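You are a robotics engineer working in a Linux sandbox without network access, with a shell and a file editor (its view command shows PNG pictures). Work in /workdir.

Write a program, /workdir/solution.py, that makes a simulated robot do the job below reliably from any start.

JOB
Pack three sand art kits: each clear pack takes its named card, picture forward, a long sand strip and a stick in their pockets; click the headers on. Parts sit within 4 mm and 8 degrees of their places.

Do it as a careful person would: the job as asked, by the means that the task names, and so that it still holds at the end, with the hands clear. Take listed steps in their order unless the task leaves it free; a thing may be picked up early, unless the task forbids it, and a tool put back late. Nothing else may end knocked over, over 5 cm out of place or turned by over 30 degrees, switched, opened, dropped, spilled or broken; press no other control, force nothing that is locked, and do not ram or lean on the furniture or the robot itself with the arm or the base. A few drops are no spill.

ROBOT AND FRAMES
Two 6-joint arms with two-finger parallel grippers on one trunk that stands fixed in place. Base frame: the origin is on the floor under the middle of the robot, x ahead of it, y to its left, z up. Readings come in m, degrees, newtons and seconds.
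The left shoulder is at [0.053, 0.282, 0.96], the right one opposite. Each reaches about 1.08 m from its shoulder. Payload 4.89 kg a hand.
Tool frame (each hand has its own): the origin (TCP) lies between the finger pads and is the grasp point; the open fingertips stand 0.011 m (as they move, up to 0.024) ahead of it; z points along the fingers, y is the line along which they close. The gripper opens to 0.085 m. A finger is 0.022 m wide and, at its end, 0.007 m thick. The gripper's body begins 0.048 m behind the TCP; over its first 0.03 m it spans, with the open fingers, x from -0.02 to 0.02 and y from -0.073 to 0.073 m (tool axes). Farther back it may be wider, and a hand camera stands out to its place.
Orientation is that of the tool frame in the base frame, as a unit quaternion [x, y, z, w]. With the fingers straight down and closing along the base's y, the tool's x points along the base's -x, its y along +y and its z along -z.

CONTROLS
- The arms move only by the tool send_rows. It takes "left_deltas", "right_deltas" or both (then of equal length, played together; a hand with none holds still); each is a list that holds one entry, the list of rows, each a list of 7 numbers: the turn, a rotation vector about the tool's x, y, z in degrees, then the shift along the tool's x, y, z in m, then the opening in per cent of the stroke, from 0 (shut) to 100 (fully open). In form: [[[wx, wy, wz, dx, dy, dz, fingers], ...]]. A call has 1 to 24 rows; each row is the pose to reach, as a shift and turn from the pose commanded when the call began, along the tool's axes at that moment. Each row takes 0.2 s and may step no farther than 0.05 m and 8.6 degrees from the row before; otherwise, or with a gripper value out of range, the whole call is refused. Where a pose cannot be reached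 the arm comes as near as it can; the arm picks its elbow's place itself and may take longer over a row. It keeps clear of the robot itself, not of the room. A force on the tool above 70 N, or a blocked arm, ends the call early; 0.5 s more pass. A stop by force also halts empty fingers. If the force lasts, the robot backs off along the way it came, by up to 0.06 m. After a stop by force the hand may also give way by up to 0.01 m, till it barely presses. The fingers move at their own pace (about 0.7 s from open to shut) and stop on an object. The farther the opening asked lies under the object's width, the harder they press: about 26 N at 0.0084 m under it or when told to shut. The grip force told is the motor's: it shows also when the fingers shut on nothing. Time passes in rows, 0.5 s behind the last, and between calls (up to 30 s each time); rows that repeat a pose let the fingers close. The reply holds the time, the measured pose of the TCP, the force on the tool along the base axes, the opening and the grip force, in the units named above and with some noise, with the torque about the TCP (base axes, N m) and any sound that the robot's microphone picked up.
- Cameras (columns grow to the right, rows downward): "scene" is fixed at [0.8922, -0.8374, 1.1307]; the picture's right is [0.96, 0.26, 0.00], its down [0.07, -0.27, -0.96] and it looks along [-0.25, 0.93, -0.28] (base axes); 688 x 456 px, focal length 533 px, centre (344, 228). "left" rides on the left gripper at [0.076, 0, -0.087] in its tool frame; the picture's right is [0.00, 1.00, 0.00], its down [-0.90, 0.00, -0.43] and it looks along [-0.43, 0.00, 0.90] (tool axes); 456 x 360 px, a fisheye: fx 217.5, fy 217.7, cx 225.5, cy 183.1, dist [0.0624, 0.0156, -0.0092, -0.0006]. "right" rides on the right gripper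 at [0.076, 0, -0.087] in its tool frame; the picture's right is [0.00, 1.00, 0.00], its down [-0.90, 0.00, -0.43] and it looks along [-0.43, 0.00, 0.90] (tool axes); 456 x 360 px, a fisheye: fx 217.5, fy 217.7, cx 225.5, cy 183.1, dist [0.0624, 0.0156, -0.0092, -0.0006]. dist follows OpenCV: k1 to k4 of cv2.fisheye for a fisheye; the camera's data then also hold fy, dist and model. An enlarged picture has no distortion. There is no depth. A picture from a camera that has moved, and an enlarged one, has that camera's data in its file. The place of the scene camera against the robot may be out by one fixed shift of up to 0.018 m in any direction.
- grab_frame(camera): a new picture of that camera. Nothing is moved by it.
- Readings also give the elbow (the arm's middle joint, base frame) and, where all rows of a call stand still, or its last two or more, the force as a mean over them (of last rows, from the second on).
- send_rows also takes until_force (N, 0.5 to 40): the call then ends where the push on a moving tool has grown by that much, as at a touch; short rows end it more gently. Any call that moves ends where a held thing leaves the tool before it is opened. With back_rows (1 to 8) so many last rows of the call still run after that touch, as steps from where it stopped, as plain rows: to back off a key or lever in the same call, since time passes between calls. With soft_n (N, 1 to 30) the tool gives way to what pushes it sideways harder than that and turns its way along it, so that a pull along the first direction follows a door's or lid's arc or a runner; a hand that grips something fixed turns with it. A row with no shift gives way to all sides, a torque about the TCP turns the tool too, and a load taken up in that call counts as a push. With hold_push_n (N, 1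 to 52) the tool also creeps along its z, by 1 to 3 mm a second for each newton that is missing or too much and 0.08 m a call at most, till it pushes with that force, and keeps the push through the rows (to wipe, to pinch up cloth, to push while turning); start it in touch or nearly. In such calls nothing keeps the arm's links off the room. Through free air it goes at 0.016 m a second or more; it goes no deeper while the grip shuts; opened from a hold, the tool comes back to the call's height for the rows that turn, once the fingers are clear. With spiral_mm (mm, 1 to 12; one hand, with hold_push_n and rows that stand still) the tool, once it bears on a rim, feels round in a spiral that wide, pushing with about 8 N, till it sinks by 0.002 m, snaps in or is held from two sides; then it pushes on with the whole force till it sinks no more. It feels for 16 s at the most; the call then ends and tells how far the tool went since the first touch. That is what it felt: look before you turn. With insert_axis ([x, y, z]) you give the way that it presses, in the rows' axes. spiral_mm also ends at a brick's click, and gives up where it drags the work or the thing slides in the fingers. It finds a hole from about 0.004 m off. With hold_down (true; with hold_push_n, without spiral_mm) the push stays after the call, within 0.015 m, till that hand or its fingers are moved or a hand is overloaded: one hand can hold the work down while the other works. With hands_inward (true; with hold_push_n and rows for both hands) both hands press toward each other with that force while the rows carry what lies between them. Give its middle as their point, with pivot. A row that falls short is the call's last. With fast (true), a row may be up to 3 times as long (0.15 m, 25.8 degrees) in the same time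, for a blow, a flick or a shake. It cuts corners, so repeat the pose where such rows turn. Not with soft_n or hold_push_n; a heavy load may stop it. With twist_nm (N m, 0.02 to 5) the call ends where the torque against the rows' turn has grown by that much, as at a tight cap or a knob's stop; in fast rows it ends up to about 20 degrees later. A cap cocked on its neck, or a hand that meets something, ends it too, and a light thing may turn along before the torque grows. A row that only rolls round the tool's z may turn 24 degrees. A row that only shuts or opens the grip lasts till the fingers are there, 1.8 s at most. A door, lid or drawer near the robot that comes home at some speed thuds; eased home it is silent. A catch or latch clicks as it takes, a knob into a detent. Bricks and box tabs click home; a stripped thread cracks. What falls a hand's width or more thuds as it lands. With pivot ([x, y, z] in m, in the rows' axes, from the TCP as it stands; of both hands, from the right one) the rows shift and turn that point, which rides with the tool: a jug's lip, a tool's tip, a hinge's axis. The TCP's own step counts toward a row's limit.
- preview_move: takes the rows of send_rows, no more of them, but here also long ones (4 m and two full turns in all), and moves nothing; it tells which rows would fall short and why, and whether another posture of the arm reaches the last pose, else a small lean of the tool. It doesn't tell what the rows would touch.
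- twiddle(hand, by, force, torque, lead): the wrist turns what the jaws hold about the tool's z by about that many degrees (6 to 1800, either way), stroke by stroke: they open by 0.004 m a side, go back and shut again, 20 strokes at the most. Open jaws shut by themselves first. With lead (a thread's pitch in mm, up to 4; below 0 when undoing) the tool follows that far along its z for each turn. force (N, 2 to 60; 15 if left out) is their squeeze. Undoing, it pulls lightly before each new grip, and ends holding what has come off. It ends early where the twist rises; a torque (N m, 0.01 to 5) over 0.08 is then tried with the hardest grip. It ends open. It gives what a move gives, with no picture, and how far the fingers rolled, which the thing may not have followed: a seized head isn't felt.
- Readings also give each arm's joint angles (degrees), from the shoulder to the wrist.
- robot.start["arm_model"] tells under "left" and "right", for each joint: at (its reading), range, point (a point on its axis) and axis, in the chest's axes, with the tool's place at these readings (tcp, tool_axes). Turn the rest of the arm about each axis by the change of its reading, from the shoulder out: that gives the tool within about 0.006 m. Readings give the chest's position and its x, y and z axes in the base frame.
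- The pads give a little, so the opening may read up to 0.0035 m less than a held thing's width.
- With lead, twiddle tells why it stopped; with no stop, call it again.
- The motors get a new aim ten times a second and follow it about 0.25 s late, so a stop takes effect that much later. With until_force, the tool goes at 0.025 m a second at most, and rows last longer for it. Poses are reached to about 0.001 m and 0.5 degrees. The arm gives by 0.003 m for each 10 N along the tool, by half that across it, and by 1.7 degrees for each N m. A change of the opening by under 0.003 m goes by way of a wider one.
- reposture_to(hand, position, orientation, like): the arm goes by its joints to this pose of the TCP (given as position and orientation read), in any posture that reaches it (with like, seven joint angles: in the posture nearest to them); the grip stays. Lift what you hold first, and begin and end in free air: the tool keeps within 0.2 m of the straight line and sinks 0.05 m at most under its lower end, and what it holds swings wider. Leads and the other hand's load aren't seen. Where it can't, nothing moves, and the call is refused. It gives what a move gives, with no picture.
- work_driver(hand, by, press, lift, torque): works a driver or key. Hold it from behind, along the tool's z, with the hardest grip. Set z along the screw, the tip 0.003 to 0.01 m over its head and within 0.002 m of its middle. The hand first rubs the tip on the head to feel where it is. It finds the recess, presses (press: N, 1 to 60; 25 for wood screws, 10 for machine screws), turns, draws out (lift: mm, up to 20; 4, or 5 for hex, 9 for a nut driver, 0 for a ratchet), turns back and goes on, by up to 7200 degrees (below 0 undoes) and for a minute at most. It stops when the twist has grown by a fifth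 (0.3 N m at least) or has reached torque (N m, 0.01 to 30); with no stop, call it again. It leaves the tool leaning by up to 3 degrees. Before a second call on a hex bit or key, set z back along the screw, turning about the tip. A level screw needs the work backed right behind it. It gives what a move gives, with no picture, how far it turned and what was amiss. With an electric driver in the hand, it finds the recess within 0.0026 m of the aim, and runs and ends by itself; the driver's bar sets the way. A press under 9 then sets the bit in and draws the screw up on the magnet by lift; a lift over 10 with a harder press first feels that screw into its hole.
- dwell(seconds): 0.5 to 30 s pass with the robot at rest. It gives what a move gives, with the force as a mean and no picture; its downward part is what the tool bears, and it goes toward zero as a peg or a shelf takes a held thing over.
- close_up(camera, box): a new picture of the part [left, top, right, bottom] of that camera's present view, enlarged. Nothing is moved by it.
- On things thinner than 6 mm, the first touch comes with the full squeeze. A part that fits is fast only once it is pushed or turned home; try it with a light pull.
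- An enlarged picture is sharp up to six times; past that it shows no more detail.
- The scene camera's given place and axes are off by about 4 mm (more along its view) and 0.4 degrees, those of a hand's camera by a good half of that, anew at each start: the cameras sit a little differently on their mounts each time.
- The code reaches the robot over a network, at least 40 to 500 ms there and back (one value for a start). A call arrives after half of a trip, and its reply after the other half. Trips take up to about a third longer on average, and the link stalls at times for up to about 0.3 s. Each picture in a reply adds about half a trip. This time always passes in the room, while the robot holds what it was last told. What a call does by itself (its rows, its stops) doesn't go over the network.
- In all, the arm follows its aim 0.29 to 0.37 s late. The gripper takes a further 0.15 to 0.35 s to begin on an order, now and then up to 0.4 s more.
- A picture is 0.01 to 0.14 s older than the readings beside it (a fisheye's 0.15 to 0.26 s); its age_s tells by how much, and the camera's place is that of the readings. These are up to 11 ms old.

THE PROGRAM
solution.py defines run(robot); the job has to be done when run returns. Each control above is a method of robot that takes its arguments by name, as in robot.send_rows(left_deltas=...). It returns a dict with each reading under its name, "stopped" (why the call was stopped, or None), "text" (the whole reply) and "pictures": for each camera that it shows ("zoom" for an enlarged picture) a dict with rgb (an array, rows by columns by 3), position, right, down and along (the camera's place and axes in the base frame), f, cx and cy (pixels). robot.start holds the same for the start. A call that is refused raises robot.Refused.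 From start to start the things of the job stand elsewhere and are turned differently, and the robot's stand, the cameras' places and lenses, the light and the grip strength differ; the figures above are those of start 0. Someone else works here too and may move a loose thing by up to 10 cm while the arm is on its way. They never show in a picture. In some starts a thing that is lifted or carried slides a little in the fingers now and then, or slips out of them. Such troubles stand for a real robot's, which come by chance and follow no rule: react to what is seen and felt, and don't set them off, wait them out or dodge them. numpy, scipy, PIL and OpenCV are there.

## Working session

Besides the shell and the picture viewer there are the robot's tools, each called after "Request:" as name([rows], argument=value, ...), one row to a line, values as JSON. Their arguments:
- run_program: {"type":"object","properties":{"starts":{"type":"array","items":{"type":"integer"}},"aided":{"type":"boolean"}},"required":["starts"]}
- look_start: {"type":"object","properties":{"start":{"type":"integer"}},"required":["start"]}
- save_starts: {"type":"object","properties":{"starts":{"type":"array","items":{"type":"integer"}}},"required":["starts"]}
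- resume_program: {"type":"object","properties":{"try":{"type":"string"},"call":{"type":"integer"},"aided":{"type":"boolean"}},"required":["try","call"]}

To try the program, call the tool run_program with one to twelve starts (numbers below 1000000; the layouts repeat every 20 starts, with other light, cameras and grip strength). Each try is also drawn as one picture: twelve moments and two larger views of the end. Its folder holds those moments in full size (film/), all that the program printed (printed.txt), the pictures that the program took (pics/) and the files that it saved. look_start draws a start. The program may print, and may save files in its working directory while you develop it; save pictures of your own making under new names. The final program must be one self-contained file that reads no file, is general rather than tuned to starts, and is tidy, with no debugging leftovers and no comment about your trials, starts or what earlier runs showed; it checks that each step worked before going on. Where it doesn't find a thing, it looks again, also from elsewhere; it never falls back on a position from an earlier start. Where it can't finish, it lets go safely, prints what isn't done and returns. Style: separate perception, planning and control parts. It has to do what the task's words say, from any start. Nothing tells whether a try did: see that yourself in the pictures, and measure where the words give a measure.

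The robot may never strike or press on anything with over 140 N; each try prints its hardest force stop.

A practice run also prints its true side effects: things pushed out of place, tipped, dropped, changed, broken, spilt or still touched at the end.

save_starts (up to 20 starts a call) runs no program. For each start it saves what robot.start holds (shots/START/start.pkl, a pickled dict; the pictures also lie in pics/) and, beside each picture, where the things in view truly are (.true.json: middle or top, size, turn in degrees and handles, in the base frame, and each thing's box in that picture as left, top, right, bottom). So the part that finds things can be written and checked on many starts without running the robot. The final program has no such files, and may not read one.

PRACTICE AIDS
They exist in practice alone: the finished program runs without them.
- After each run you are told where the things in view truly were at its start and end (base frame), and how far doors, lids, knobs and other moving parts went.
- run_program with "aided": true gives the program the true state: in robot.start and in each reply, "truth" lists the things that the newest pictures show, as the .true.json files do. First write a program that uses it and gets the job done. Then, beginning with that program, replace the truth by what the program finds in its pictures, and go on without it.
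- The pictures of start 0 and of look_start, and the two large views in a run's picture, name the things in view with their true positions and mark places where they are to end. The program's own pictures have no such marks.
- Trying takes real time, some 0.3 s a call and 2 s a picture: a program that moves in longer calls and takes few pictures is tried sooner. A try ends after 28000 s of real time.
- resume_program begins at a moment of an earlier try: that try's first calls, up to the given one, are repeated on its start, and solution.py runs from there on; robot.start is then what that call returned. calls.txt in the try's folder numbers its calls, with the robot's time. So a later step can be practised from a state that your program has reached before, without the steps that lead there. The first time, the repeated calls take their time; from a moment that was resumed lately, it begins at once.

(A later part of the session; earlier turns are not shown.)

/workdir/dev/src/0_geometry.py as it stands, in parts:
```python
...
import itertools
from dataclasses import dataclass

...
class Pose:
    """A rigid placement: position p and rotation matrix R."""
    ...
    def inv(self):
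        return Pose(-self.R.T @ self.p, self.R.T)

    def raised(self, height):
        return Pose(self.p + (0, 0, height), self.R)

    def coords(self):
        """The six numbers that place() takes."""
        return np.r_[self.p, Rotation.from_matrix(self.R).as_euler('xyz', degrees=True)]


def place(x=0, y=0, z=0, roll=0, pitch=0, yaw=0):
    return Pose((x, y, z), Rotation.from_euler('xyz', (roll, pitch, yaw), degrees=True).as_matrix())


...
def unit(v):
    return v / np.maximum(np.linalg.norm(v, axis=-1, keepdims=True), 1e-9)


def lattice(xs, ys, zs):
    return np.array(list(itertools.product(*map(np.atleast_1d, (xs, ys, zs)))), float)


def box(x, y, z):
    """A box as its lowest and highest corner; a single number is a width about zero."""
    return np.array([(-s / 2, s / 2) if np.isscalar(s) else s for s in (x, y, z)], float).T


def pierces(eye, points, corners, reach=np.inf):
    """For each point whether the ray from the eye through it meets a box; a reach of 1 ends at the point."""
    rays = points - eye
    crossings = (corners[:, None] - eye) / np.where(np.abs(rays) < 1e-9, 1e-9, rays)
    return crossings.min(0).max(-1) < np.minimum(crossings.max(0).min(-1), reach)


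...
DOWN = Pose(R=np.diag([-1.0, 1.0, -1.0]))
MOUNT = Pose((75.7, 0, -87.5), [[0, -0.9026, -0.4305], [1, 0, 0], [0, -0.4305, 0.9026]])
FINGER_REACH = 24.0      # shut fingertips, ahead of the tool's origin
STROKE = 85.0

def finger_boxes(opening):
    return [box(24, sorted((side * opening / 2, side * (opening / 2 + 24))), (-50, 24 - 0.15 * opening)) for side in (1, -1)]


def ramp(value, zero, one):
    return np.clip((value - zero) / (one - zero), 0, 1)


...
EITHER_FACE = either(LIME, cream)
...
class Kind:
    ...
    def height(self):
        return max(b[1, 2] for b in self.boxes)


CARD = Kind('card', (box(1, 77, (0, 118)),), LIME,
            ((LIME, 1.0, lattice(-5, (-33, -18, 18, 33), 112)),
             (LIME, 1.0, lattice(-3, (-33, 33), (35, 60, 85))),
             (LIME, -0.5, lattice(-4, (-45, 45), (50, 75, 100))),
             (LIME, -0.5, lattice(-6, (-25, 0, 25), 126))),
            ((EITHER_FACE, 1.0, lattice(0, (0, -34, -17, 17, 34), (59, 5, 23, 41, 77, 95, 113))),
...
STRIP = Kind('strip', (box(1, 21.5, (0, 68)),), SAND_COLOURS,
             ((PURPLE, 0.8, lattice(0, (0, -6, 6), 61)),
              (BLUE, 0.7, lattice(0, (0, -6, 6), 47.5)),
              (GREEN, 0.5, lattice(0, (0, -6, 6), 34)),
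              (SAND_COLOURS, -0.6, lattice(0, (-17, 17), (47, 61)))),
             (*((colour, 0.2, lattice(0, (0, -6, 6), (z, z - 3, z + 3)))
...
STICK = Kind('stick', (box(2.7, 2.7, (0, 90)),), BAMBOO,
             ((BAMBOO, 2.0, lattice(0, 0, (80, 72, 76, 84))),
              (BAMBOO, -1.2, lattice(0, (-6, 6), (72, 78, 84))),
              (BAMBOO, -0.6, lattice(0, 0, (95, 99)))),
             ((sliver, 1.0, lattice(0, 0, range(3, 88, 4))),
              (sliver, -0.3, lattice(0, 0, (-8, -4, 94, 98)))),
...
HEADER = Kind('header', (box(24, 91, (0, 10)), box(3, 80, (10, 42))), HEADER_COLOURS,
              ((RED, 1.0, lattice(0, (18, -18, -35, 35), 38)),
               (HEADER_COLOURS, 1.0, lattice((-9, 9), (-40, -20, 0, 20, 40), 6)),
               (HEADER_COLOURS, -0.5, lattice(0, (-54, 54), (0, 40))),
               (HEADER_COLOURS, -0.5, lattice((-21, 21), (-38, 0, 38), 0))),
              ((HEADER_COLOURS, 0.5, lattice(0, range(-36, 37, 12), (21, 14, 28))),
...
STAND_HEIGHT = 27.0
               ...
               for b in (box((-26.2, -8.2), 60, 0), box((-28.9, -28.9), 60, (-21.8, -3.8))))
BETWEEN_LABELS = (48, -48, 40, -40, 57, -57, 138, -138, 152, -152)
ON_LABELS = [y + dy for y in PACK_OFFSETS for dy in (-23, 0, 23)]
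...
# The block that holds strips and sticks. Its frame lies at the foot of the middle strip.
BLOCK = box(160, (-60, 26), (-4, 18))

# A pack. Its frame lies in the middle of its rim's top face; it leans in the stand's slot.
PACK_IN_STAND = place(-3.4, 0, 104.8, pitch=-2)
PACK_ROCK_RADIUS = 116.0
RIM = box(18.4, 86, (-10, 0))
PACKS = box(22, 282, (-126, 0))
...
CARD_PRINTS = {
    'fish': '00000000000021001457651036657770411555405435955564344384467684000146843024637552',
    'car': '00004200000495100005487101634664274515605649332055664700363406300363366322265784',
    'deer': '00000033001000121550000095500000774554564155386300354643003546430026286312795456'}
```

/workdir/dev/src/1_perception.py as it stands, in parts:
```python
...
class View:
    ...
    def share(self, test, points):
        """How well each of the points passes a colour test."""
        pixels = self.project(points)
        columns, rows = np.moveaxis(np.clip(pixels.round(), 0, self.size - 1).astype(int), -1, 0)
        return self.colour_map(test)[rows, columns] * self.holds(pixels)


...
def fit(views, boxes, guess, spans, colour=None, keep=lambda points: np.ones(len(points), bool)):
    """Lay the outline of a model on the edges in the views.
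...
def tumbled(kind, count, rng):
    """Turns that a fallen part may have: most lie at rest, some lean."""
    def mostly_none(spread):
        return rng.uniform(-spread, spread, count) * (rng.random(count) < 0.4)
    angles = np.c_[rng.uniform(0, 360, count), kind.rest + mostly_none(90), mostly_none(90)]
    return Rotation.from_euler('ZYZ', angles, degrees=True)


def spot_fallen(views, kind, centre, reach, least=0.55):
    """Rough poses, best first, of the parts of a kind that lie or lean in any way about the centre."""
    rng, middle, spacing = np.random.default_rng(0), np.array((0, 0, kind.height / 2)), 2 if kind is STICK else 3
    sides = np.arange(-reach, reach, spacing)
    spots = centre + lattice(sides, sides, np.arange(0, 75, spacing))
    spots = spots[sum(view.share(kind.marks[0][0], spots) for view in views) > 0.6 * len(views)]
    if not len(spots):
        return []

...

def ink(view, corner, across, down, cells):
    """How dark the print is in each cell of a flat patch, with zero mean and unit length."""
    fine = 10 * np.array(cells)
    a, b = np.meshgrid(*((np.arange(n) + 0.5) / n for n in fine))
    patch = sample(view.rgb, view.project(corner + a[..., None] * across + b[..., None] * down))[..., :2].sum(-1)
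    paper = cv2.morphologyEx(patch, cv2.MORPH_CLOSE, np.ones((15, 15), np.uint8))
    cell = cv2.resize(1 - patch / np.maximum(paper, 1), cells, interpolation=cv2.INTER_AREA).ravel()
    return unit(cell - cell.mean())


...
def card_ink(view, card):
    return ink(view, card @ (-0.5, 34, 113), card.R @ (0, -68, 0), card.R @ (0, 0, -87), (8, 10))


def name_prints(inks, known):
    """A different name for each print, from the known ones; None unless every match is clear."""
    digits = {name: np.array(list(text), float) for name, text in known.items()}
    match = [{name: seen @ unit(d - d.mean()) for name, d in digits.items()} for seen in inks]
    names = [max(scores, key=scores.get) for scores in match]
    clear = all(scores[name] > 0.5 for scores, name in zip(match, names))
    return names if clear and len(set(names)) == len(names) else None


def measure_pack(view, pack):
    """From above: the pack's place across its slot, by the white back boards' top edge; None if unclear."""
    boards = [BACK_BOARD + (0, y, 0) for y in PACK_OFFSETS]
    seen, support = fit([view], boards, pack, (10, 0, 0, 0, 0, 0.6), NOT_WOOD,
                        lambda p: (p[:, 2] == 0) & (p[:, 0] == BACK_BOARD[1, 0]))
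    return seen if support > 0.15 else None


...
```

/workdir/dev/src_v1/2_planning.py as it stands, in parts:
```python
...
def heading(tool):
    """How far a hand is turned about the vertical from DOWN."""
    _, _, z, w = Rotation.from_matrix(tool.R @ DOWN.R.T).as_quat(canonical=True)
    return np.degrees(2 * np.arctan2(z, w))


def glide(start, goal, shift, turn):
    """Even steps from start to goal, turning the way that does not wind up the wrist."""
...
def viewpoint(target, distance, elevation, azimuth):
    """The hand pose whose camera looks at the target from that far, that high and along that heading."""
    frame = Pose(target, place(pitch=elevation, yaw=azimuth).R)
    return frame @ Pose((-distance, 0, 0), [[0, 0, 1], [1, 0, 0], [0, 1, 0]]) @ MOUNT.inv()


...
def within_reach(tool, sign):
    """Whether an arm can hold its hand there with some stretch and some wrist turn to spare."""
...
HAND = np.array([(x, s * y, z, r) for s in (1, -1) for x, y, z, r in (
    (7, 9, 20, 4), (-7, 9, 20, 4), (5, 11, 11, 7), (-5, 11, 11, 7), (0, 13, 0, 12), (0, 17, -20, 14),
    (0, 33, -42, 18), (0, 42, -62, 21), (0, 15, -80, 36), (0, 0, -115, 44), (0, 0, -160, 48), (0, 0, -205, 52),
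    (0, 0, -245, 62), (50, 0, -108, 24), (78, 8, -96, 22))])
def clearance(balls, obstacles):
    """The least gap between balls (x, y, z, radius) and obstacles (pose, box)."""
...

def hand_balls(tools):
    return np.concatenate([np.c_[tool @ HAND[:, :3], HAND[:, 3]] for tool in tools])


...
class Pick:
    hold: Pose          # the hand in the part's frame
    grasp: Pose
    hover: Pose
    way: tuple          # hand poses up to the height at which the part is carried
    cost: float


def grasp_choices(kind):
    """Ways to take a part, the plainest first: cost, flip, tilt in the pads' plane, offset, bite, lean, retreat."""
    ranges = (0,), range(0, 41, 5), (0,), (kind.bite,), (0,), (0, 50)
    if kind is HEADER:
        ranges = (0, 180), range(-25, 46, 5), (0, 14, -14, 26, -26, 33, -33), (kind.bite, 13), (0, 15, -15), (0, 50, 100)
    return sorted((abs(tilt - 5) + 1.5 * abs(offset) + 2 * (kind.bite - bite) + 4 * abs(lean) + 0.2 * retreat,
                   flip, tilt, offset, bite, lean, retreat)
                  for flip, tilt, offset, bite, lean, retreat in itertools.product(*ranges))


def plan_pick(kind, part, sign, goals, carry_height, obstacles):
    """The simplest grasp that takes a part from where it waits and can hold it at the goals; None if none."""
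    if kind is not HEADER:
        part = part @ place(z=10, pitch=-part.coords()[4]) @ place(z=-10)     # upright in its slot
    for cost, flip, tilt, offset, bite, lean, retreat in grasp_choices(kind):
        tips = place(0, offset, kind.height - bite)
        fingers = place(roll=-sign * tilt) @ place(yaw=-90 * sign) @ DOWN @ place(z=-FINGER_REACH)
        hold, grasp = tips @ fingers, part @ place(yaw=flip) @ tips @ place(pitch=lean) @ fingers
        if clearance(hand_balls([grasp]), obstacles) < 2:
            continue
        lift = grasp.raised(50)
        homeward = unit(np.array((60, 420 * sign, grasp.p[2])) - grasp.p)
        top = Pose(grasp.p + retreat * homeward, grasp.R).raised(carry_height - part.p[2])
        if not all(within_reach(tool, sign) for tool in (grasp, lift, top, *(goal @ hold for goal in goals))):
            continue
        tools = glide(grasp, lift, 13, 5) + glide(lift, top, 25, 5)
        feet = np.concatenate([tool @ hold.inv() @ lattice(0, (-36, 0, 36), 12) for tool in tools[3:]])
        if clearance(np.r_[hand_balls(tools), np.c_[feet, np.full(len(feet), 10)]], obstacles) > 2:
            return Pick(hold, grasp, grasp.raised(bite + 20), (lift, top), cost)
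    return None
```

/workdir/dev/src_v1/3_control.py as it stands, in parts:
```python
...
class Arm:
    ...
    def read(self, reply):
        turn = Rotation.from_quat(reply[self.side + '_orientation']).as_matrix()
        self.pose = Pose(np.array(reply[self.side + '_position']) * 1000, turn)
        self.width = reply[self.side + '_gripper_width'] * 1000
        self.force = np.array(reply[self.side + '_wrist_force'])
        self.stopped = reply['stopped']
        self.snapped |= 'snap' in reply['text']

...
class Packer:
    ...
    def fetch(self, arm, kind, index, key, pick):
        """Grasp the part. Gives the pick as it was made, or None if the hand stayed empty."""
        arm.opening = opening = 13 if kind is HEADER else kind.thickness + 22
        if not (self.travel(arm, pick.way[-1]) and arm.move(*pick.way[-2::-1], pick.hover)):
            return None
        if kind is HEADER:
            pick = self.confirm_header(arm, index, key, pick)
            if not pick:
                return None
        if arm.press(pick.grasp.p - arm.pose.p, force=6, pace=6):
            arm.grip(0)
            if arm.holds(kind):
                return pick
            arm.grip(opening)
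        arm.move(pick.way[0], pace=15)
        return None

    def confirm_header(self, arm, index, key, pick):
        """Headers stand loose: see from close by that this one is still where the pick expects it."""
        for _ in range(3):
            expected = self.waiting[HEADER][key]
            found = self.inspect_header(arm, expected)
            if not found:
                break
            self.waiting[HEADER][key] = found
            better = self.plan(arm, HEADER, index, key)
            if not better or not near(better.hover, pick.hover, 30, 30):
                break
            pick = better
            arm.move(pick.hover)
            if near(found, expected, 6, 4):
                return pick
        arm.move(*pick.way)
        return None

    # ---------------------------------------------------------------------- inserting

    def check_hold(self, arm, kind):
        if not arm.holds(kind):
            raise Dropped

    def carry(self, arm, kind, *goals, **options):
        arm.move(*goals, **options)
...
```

```bash
cd /workdir; python3 - <<'E'
p='dev/src/0_geometry.py'; s=open(p).read()
s=s.replace('''def finger_boxes(opening):''','''def finger_reach(opening):
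    return FINGER_REACH - 13 * (opening / STROKE) ** 3


def finger_boxes(opening):''')
s=s.replace('''    def coords(self):''','''    def back(self, distance):
        """A hand pose drawn back along its fingers."""
        return self @ Pose((0, 0, -distance))

    def coords(self):''')
s=s.replace('''        return max(b[1, 2] for b in self.boxes)
''','''        return max(b[1, 2] for b in self.boxes)

    @property
    def middle(self):
        return np.array((0, 0, self.height / 2))
''')
s=s.replace('''BETWEEN_LABELS =''','''LABEL_MARGIN = box((-29, -26), 318, (-4, 0))      # the thin line of wood between the upper and the lower labels
BETWEEN_LABELS =''')
s=s.replace('''BLOCK = box(160, (-60, 26), (-4, 18))
''','''BLOCK = box(160, (-60, 26), (-4, 18))
ROW_OF_STICKS = box(135, (-48, -40), (0, 92))

# A rail of the card rack, in the frame of the card that stands in it.
RAIL = box(15, 76, (-5, 16))
''')
open(p,'w').write(s)

p='dev/src/1_perception.py'; s=open(p).read()
a=s.index('def spot_fallen'); b=s.index('def ink(view')
s=s[:a]+'''def spot_fallen(views, kind, centre, reach, least):
    """Rough poses, best first, of the parts of a kind that lie or lean in any way about the centre."""
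    rng, spacing = np.random.default_rng(0), 2 if kind is STICK else 3
    sides = np.arange(-reach, reach, spacing)
    spots = centre + lattice(sides, sides, np.arange(-15, 1.5 * reach, spacing))
    spots = spots[sum(view.share(kind.marks[0][0], spots) for view in views) > 0.6 * len(views)]
    if not len(spots):
        return []

    def scores(places, turns):
        axes = turns.as_matrix().transpose(0, 2, 1)
        return sum(weight * view.share(test, places[:, None] + (points - kind.middle) @ axes).mean(1)
                   for view in views for test, weight, points in kind.marks) / len(views)

    places, turns = rng.choice(spots, 25000), tumbled(kind, 25000, rng)
    best = np.argsort(-scores(places, turns))[:150]
    for step in np.geomspace(7, 0.3, 14):       # each guess climbs on by itself, with 30 tries a step
        parents = np.repeat(best, 30)
        jolts = step * rng.normal(size=(len(parents), 6)) * rng.random((len(parents), 1))
        jolts[::30] = 0
        places, turns = places[parents] + jolts[:, :3], Rotation.from_rotvec(2 * jolts[:, 3:], degrees=True) * turns[parents]
        score = scores(places, turns)
        best = 30 * np.arange(len(best)) + score.reshape(-1, 30).argmax(1)
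    found = []
    for k in sorted(best, key=lambda k: -score[k]):
        if score[k] > least and all(np.linalg.norm(places[k] - pose @ kind.middle) > 0.4 * kind.height for pose in found):
            found.append(Pose(places[k], turns[k].as_matrix()) @ Pose(-kind.middle))
    return found


def levelled(kind, part):
    """The pose of a fallen part, made to lie exactly level where it nearly does."""
    yaw, pitch, spin = Rotation.from_matrix(part.R).as_euler('ZYZ', degrees=True)
    if abs(pitch - kind.rest) < (2.5 if kind is CARD else 5):
        pitch = kind.rest
    if kind is STICK or abs(spin - 90 * round(spin / 90)) < (2.5 if kind is CARD else 12):
        spin = 0 if kind is STICK else 90 * round(spin / 90)
    turn = Rotation.from_euler('ZYZ', (yaw, pitch, spin), degrees=True).as_matrix()
    return Pose(part @ kind.middle, turn) @ Pose(-kind.middle)


def measure_fallen(views, kind, rough):
    """The exact pose of a fallen part near a rough find; None if the views do not bear it out."""
    spans = (3, 3, 1, 4, 4, 0) if kind is STICK else (4, 4, 4, 5, 8, 8)
    seen, support = fit(views, kind.boxes, rough, spans, EITHER_FACE if kind is CARD else kind.colour)
    return levelled(kind, seen) if support > (0.35 if kind is STRIP else 0.5) else None


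'''+s[b:]
s=s.replace('''def name_prints(inks, known):
    """A different name for each print, from the known ones; None unless every match is clear."""
    digits = {name: np.array(list(text), float) for name, text in known.items()}
    match = [{name: seen @ unit(d - d.mean()) for name, d in digits.items()} for seen in inks]
''','''def likeness(seen, known):
    """How well the ink seen matches each of the known prints, up to 1."""
    digits = {name: np.array(list(text), float) for name, text in known.items()}
    return {name: seen @ unit(d - d.mean()) for name, d in digits.items()}


def name_prints(inks, known):
    """A different name for each print, from the known ones; None unless every match is clear."""
    match = [likeness(seen, known) for seen in inks]
''')
s=s.replace('''def measure_pack(view''','''def read_card(views, card):
    """The name of a card that may be turned any way, and its pose the right way round; None if unclear."""
    readings = []
    for view in views:
        seen, _ = fit([view], CARD.boxes, card, (4, 3, 5, 3, 4, 2), EITHER_FACE)
        for yaw, roll in itertools.product((0, 180), repeat=2):
            turn = Pose(CARD.middle) @ place(roll=roll, yaw=yaw) @ Pose(-CARD.middle)
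            if ((seen @ turn).inv() @ view.camera.p)[0] < 0:
                readings += [(match, name, card @ turn) for name, match in likeness(card_ink(view, seen @ turn), CARD_PRINTS).items()]
    match, name, card = max(readings, key=lambda reading: reading[0])
    return (name, card) if match > 0.5 else None


def measure_pack(view''')
open(p,'w').write(s)

p='dev/src/2_planning.py'; s=open(p).read()
s=s.replace('''def hand_balls(tools):
    return np.concatenate([np.c_[tool @ HAND[:, :3], HAND[:, 3]] for tool in tools])
''','''def hand_balls(tools, opening=11):
    x, y, z, radius = HAND.T
    moving = ramp(z, -75, -20)
    centres = np.c_[x, y + np.sign(y) * moving * (opening - 11) / 2, z - moving * (FINGER_REACH - finger_reach(opening))]
    return np.concatenate([np.c_[tool @ centres, radius] for tool in tools])


def gap_between(balls, others):
    return np.min(np.linalg.norm(balls[:, None, :3] - others[:, :3], axis=-1) - balls[:, 3:] - others[:, 3])


def lies_within(kind, part, pose, corners, margin):
    """Whether the middle stretch of a part's axis is inside a box, give or take the margin."""
    points = part @ lattice(0, 0, np.array((0.3, 0.7)) * kind.height)
    return all(clearance(np.r_[point, 0][None], [(pose, corners)]) < margin for point in points)


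def search_spots(stand, origin):
    """Places on the counter whose surroundings together cover the work area, the nearest to the origin first."""
    spots = stand @ lattice((-60, 100, 250), np.arange(-600, 500, 150), -STAND_HEIGHT)
    return sorted(spots, key=lambda spot: np.linalg.norm((spot - origin)[:2] * (1.5, 1)))


def vantage_points(target, sign, blockers):
    """Three hand poses, far apart, from which the camera has the clearest look down at the target."""
    def view_of(tool):
        eye, ring = (tool @ MOUNT).p, target + lattice((-15, 15), (-15, 15), 8)
        return np.sum(~np.any([pierces(pose.inv() @ eye, pose.inv() @ ring, corners, 1) for pose, corners in blockers], axis=0))

    def spread(tool):
        return min(np.linalg.norm((tool @ MOUNT).p - (other @ MOUNT).p) for other in chosen) - 0.5 * abs(heading(tool))

    tools = [viewpoint(target, 340, elevation, azimuth)
             for elevation in (80, 62, 48) for azimuth in sorted(range(-120, 121, 20), key=abs)]
    tools = [tool for tool in tools if within_reach(tool, sign) and tool.p[2] > blockers[0][0].p[2] + 60]
    tools = sorted(tools, key=view_of, reverse=True)
    tools = [tool for tool in tools if view_of(tool) >= view_of(tools[:3][-1])]
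    chosen = tools[:1]
    while len(chosen) < min(3, len(tools)):
        chosen.append(max(tools, key=spread))
    return sorted(chosen, key=heading)
''')
s=s.replace('''    way: tuple          # hand poses up to the height at which the part is carried
    cost: float
''','''    way: tuple          # hand poses up to the height at which the part is carried
    width: float        # of the part between the pads
    opening: float      # of the fingers before they shut
    cost: float = 0

    def moved(self, change):
        return replace(self, grasp=change @ self.grasp, hover=change @ self.hover, way=tuple(change @ tool for tool in self.way))


def top_hold(kind, sign, tilt, offset, bite):
    """The hand in the frame of a part that it holds by the top, tilted towards its own arm."""
    return place(0, offset, kind.height - bite, roll=-sign * tilt) @ place(yaw=-90 * sign) @ DOWN.back(FINGER_REACH)
''')
s=s.replace('''    ranges = (0,), range(0, 41, 5), (0,), (kind.bite,), (0,), (0, 50)
''','''    ranges = (0,) if kind is CARD else (0, 180), range(0, 41, 5), (0,), (kind.bite,), (0,), (0, 50)
''')
s=s.replace('''    return sorted((abs(tilt - 5) + 1.5 * abs(offset) + 2 * (kind.bite - bite) + 4 * abs(lean) + 0.2 * retreat,''','''    return sorted((abs(tilt - 5) + 1.5 * abs(offset) + 2 * (kind.bite - bite) + 4 * abs(lean) + 0.2 * retreat,''')
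a=s.index('    if kind is not HEADER:\n        part = part @'); 
s=s[:a]+'''    opening = 13 if kind is HEADER else kind.thickness + 22
    if abs(part.coords()[4]) < 6:
        part = part @ place(z=10, pitch=-part.coords()[4]) @ place(z=-10)     # upright in its slot
    for cost, flip, tilt, offset, bite, lean, retreat in grasp_choices(kind):
        hold, tips = top_hold(kind, sign, tilt, offset, bite), place(0, offset, kind.height - bite)
        grasp = part @ place(yaw=flip) @ tips @ place(pitch=lean) @ tips.inv() @ hold
        if clearance(hand_balls([grasp], opening), obstacles) < 2:
            continue
        lift = grasp.raised(50)
        homeward = unit(np.array((60, 420 * sign, grasp.p[2])) - grasp.p)
        top = Pose(grasp.p + retreat * homeward, grasp.R).raised(carry_height - part.p[2])
        if not all(within_reach(tool, sign) for tool in (grasp, lift, top, *(goal @ hold for goal in goals))):
            continue
        tools = glide(grasp, lift, 13, 5) + glide(lift, top, 25, 5)
        ends = (-36, 0, 36) if kind is HEADER else ()
        feet = np.concatenate([tool @ hold.inv() @ lattice(0, ends or 0, 12) for tool in tools[3:]])
        if clearance(np.r_[hand_balls(tools), np.c_[feet, np.full(len(feet), 10)]], obstacles) > 2:
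            return Pick(hold, grasp, grasp.raised(bite + 20), (lift, top), kind.thickness, opening, cost)
    return None


def pinch_choices(kind):
    """Places to pinch a fallen part that leave its top free: cost, fingertips in the part's frame, width, opening."""
    if kind is HEADER:
        return [(0, place(yaw=side) @ place(-2, y, 5, pitch=90) @ place(yaw=90), 10, 22) for side in (0, 180) for y in (32, -32)]
    heights, across = {CARD: ((59, 45, 73, 30, 88), ((0, 77, STROKE), (180, 77, STROKE))),
                       STRIP: ((22, 12, 32), ((0, 23, 35), (180, 23, 35), (90, 6, 20), (270, 6, 20))),
                       STICK: ((35, 48, 22, 10), ((0, 3, 12), (180, 3, 12)))}[kind]
    return [(4 * rank, place(z=z, yaw=side) @ place(pitch=90), width, opening)
            for rank, z in enumerate(heights) for side, width, opening in across]


def plan_pinches(kind, part, sign, carry_height, obstacles):
    """Every way in which a hand can pinch a fallen part."""
    poses = [part] + [part @ place(z=kind.height, roll=180)] * (kind is STICK)
    for pose, (cost, tips, width, opening), tilt, flip in itertools.product(
            poses, pinch_choices(kind), (0, 10, -10, 20, -20, 30, -30), (0, 180)):
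        hold = (tips @ place(pitch=tilt) @ place(yaw=flip)).back(finger_reach(opening))
        grasp = pose @ hold
        slope = np.degrees(np.arccos(np.clip(-grasp.R[2, 2], -1, 1)))
        hover = grasp.back(30)
        top = Pose((*hover.p[:2], carry_height), hover.R)
        if slope > 75 or not all(within_reach(tool, sign) for tool in (grasp, hover, top)):
            continue
        gap = clearance(hand_balls([grasp.back(5 + 0.2 * abs(tilt))] + glide(hover, top, 25, 5), opening), obstacles)
        if gap > 0:
            cost += abs(tilt) + 0.3 * slope + 0.03 * abs(heading(grasp))
            yield Pick(hold, grasp, hover, (hover, top), width, opening, cost)


def showing_pose(kind, spot, hold, sign, azimuth, slope, lean=0):
    """The pose of a pinched part whose hand points down by the slope and over to the other side by the azimuth."""
    side = np.degrees(np.arctan2(hold.R[1, 2], hold.R[0, 2]))
    return (place(*spot, pitch=-lean) @ place(pitch=slope, yaw=-sign * azimuth) @ place(yaw=-side) @ Pose(-kind.middle))


def plan_handover(kind, spot, pinch, sign, goals):
    """The pose in which one hand offers a pinched part, and how the other hand takes it by its top; None if none."""
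    opening = kind.thickness + (18 if kind is HEADER else 34)
    offsets = (14, -14) if kind is HEADER else (0,)
    for tilt, lean, azimuth, flip, offset in itertools.product(
            range(5, 41, 5), (20, 0, 35), (90, 70, 50, 110, 130), (0,) if kind is CARD else (0, 180), offsets):
        hold = top_hold(kind, -sign, tilt, offset, kind.bite)
        part = showing_pose(kind, spot, pinch.hold, sign, azimuth, 45, lean)
        offer, grasp = part @ pinch.hold, part @ place(yaw=flip) @ hold
        way = (grasp.back(130), goals[0].raised(50) @ hold)
        if (within_reach(offer, sign) and max(offer.R[2, 2], grasp.R[2, 2]) < -0.3
                and all(within_reach(tool, -sign) for tool in (grasp, *way, *(goal @ hold for goal in goals)))
                and gap_between(hand_balls([offer], pinch.opening), hand_balls([grasp], opening)) > 5):
            return offer, Pick(hold, grasp, grasp.back(45), way, kind.thickness, opening)
    return None
'''
open(p,'w').write(s)
p='dev/src/0_geometry.py'; s=open(p).read()
s=s.replace('from dataclasses import dataclass','from dataclasses import dataclass, replace')
open(p,'w').write(s)
E
sed -n 1,60p dev/kin.py; cat dev/feas.py
```

```text
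import numpy as np, pickle, json
from scipy.spatial.transform import Rotation as Rot
from scipy.optimize import least_squares
exec(open('/workdir/dev/base.py').read())
S=pickle.load(open('/workdir/shots/0/start.pkl','rb'))
CH=np.array(S['chest position'])
def fk(side,q,pts=False):
    m=S['arm_model'][side]; R=np.eye(3); t=np.zeros(3); P=[]
    for i in range(7):
        P.append(R@np.array(m['point'][i])+t+CH)
        a=np.array(m['axis'][i])
        if not a.any(): continue
        Q=Rot.from_rotvec(a/np.linalg.norm(a)*np.radians(q[i]-m['at'][i])).as_matrix(); p=np.array(m['point'][i])
        t=R@(p-Q@p)+t; R=R@Q
    p=R@np.array(m['tcp'])+t+CH; T=R@np.array(m['tool_axes']).T
    return (p,T,P) if pts else (p,T)
def ik(side,p,R,q0=None):
    q0=np.array(S['arm_model'][side]['at'] if q0 is None else q0,float)
    def f(q):
        a,T=fk(side,q); return np.r_[(a-p)*1000,Rot.from_matrix(T@R.T).as_rotvec()*1000]
    r=least_squares(f,q0); return r.x,np.linalg.norm(r.fun)
def stretch(side,p,R):
    "distance shoulder to wrist-1 needed (max 0.817)"
    sg=1 if side=='left' else -1
    base=np.array([0.06,0.42*sg,0.96]); z=R[:,2]
    w=p-z*0.242-base
    r=np.hypot(w[0],w[1]); a=np.arctan2(w[1],w[0])+sg*np.arcsin(0.127/r)
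    u=np.array([np.cos(a),np.sin(a),0]); n=np.array([-u[1],u[0],0])
    ax=np.cross(z,n); ax/=np.linalg.norm(ax)
    if np.dot(ax,u)<0 and z[2]<0: ax=-ax
    w1=w-0.1*ax
    return np.hypot(w1@u,w1[2])
if __name__=='__main__':
    print(stretch('left',np.array(S['left_position']),DOWN), np.linalg.norm(np.array(S['arm_model']['left']['point'][4])-[0.0,0,0]-np.array([0.06,0.42,0])))
    for i in range(20):
        T={}
        for c in ['scene','left','right']:
            for t in json.load(open(f'/workdir/shots/{i}/pics/000_{c}.true.json'))['things']: T[(t['name'],tuple(t['centre']))]=t
        fish=[np.array(k[1]) for k in T if k[0]=='fish card'][0]
        P=fish+[-0.003,-0.305,0]
        out=[]
        for side,tgt,z in [('left',P+[0,-0.095,0],1.005),('right',P+[-0.005,0.095+0.02,0],0.955),('right',P+[-0.005,0.095-0.025,0],0.975),('right',P+[0,0.095,0],0.93)]:
            for tilt in range(0,70,5):
                sg=1 if side=='left' else -1
                R=rx(-sg*tilt)@rz(90*sg)@DOWN
                tip=np.array([tgt[0],tgt[1],z]); 
                if stretch(side,tip-R[:,2]*0.024,R)<0.805: break
            out.append(tilt)
        print(i,P[:2].round(3),'tilt card,strip,stick,header',out)
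exec(open('/workdir/dev/lab.py').read())
import time
class A: sign=-1
def scene(n):
    T=truth(n); card=[t for t in T if t['name']=='car card'][0]
    c=np.array(card['centre'])*1000
    pk=Packer.__new__(Packer); pk.stand=place(c[0]-59+0.0,c[1]-227,787); pk.pack=pk.stand@PACK_IN_STAND; pk.done=set(); pk.block=place(c[0]-53,c[1]-437,764); pk.names=['fish','car','deer']
    H=[place(t['centre'][0]*1000,t['centre'][1]*1000,760,yaw=t['yaw']+90) for t in T if 'header' in t['name']]
    return pk,H,c
def solve(pk,H):
    pk.waiting={HEADER:dict(enumerate(H))}; pk.done=set(); out=[]
    for i in range(3):
        k,p=pk.choose(A,HEADER,i)
        if not p: out.append(None); continue
        out.append(round(p.cost)); del pk.waiting[HEADER][k]; pk.done.add((HEADER,i))
    return out
if __name__=='__main__':
  for n in range(20):
    pk,H,c=scene(n); t=time.time(); print(n,pk.stand.p[:2],solve(pk,H),round(time.time()-t,1))
```

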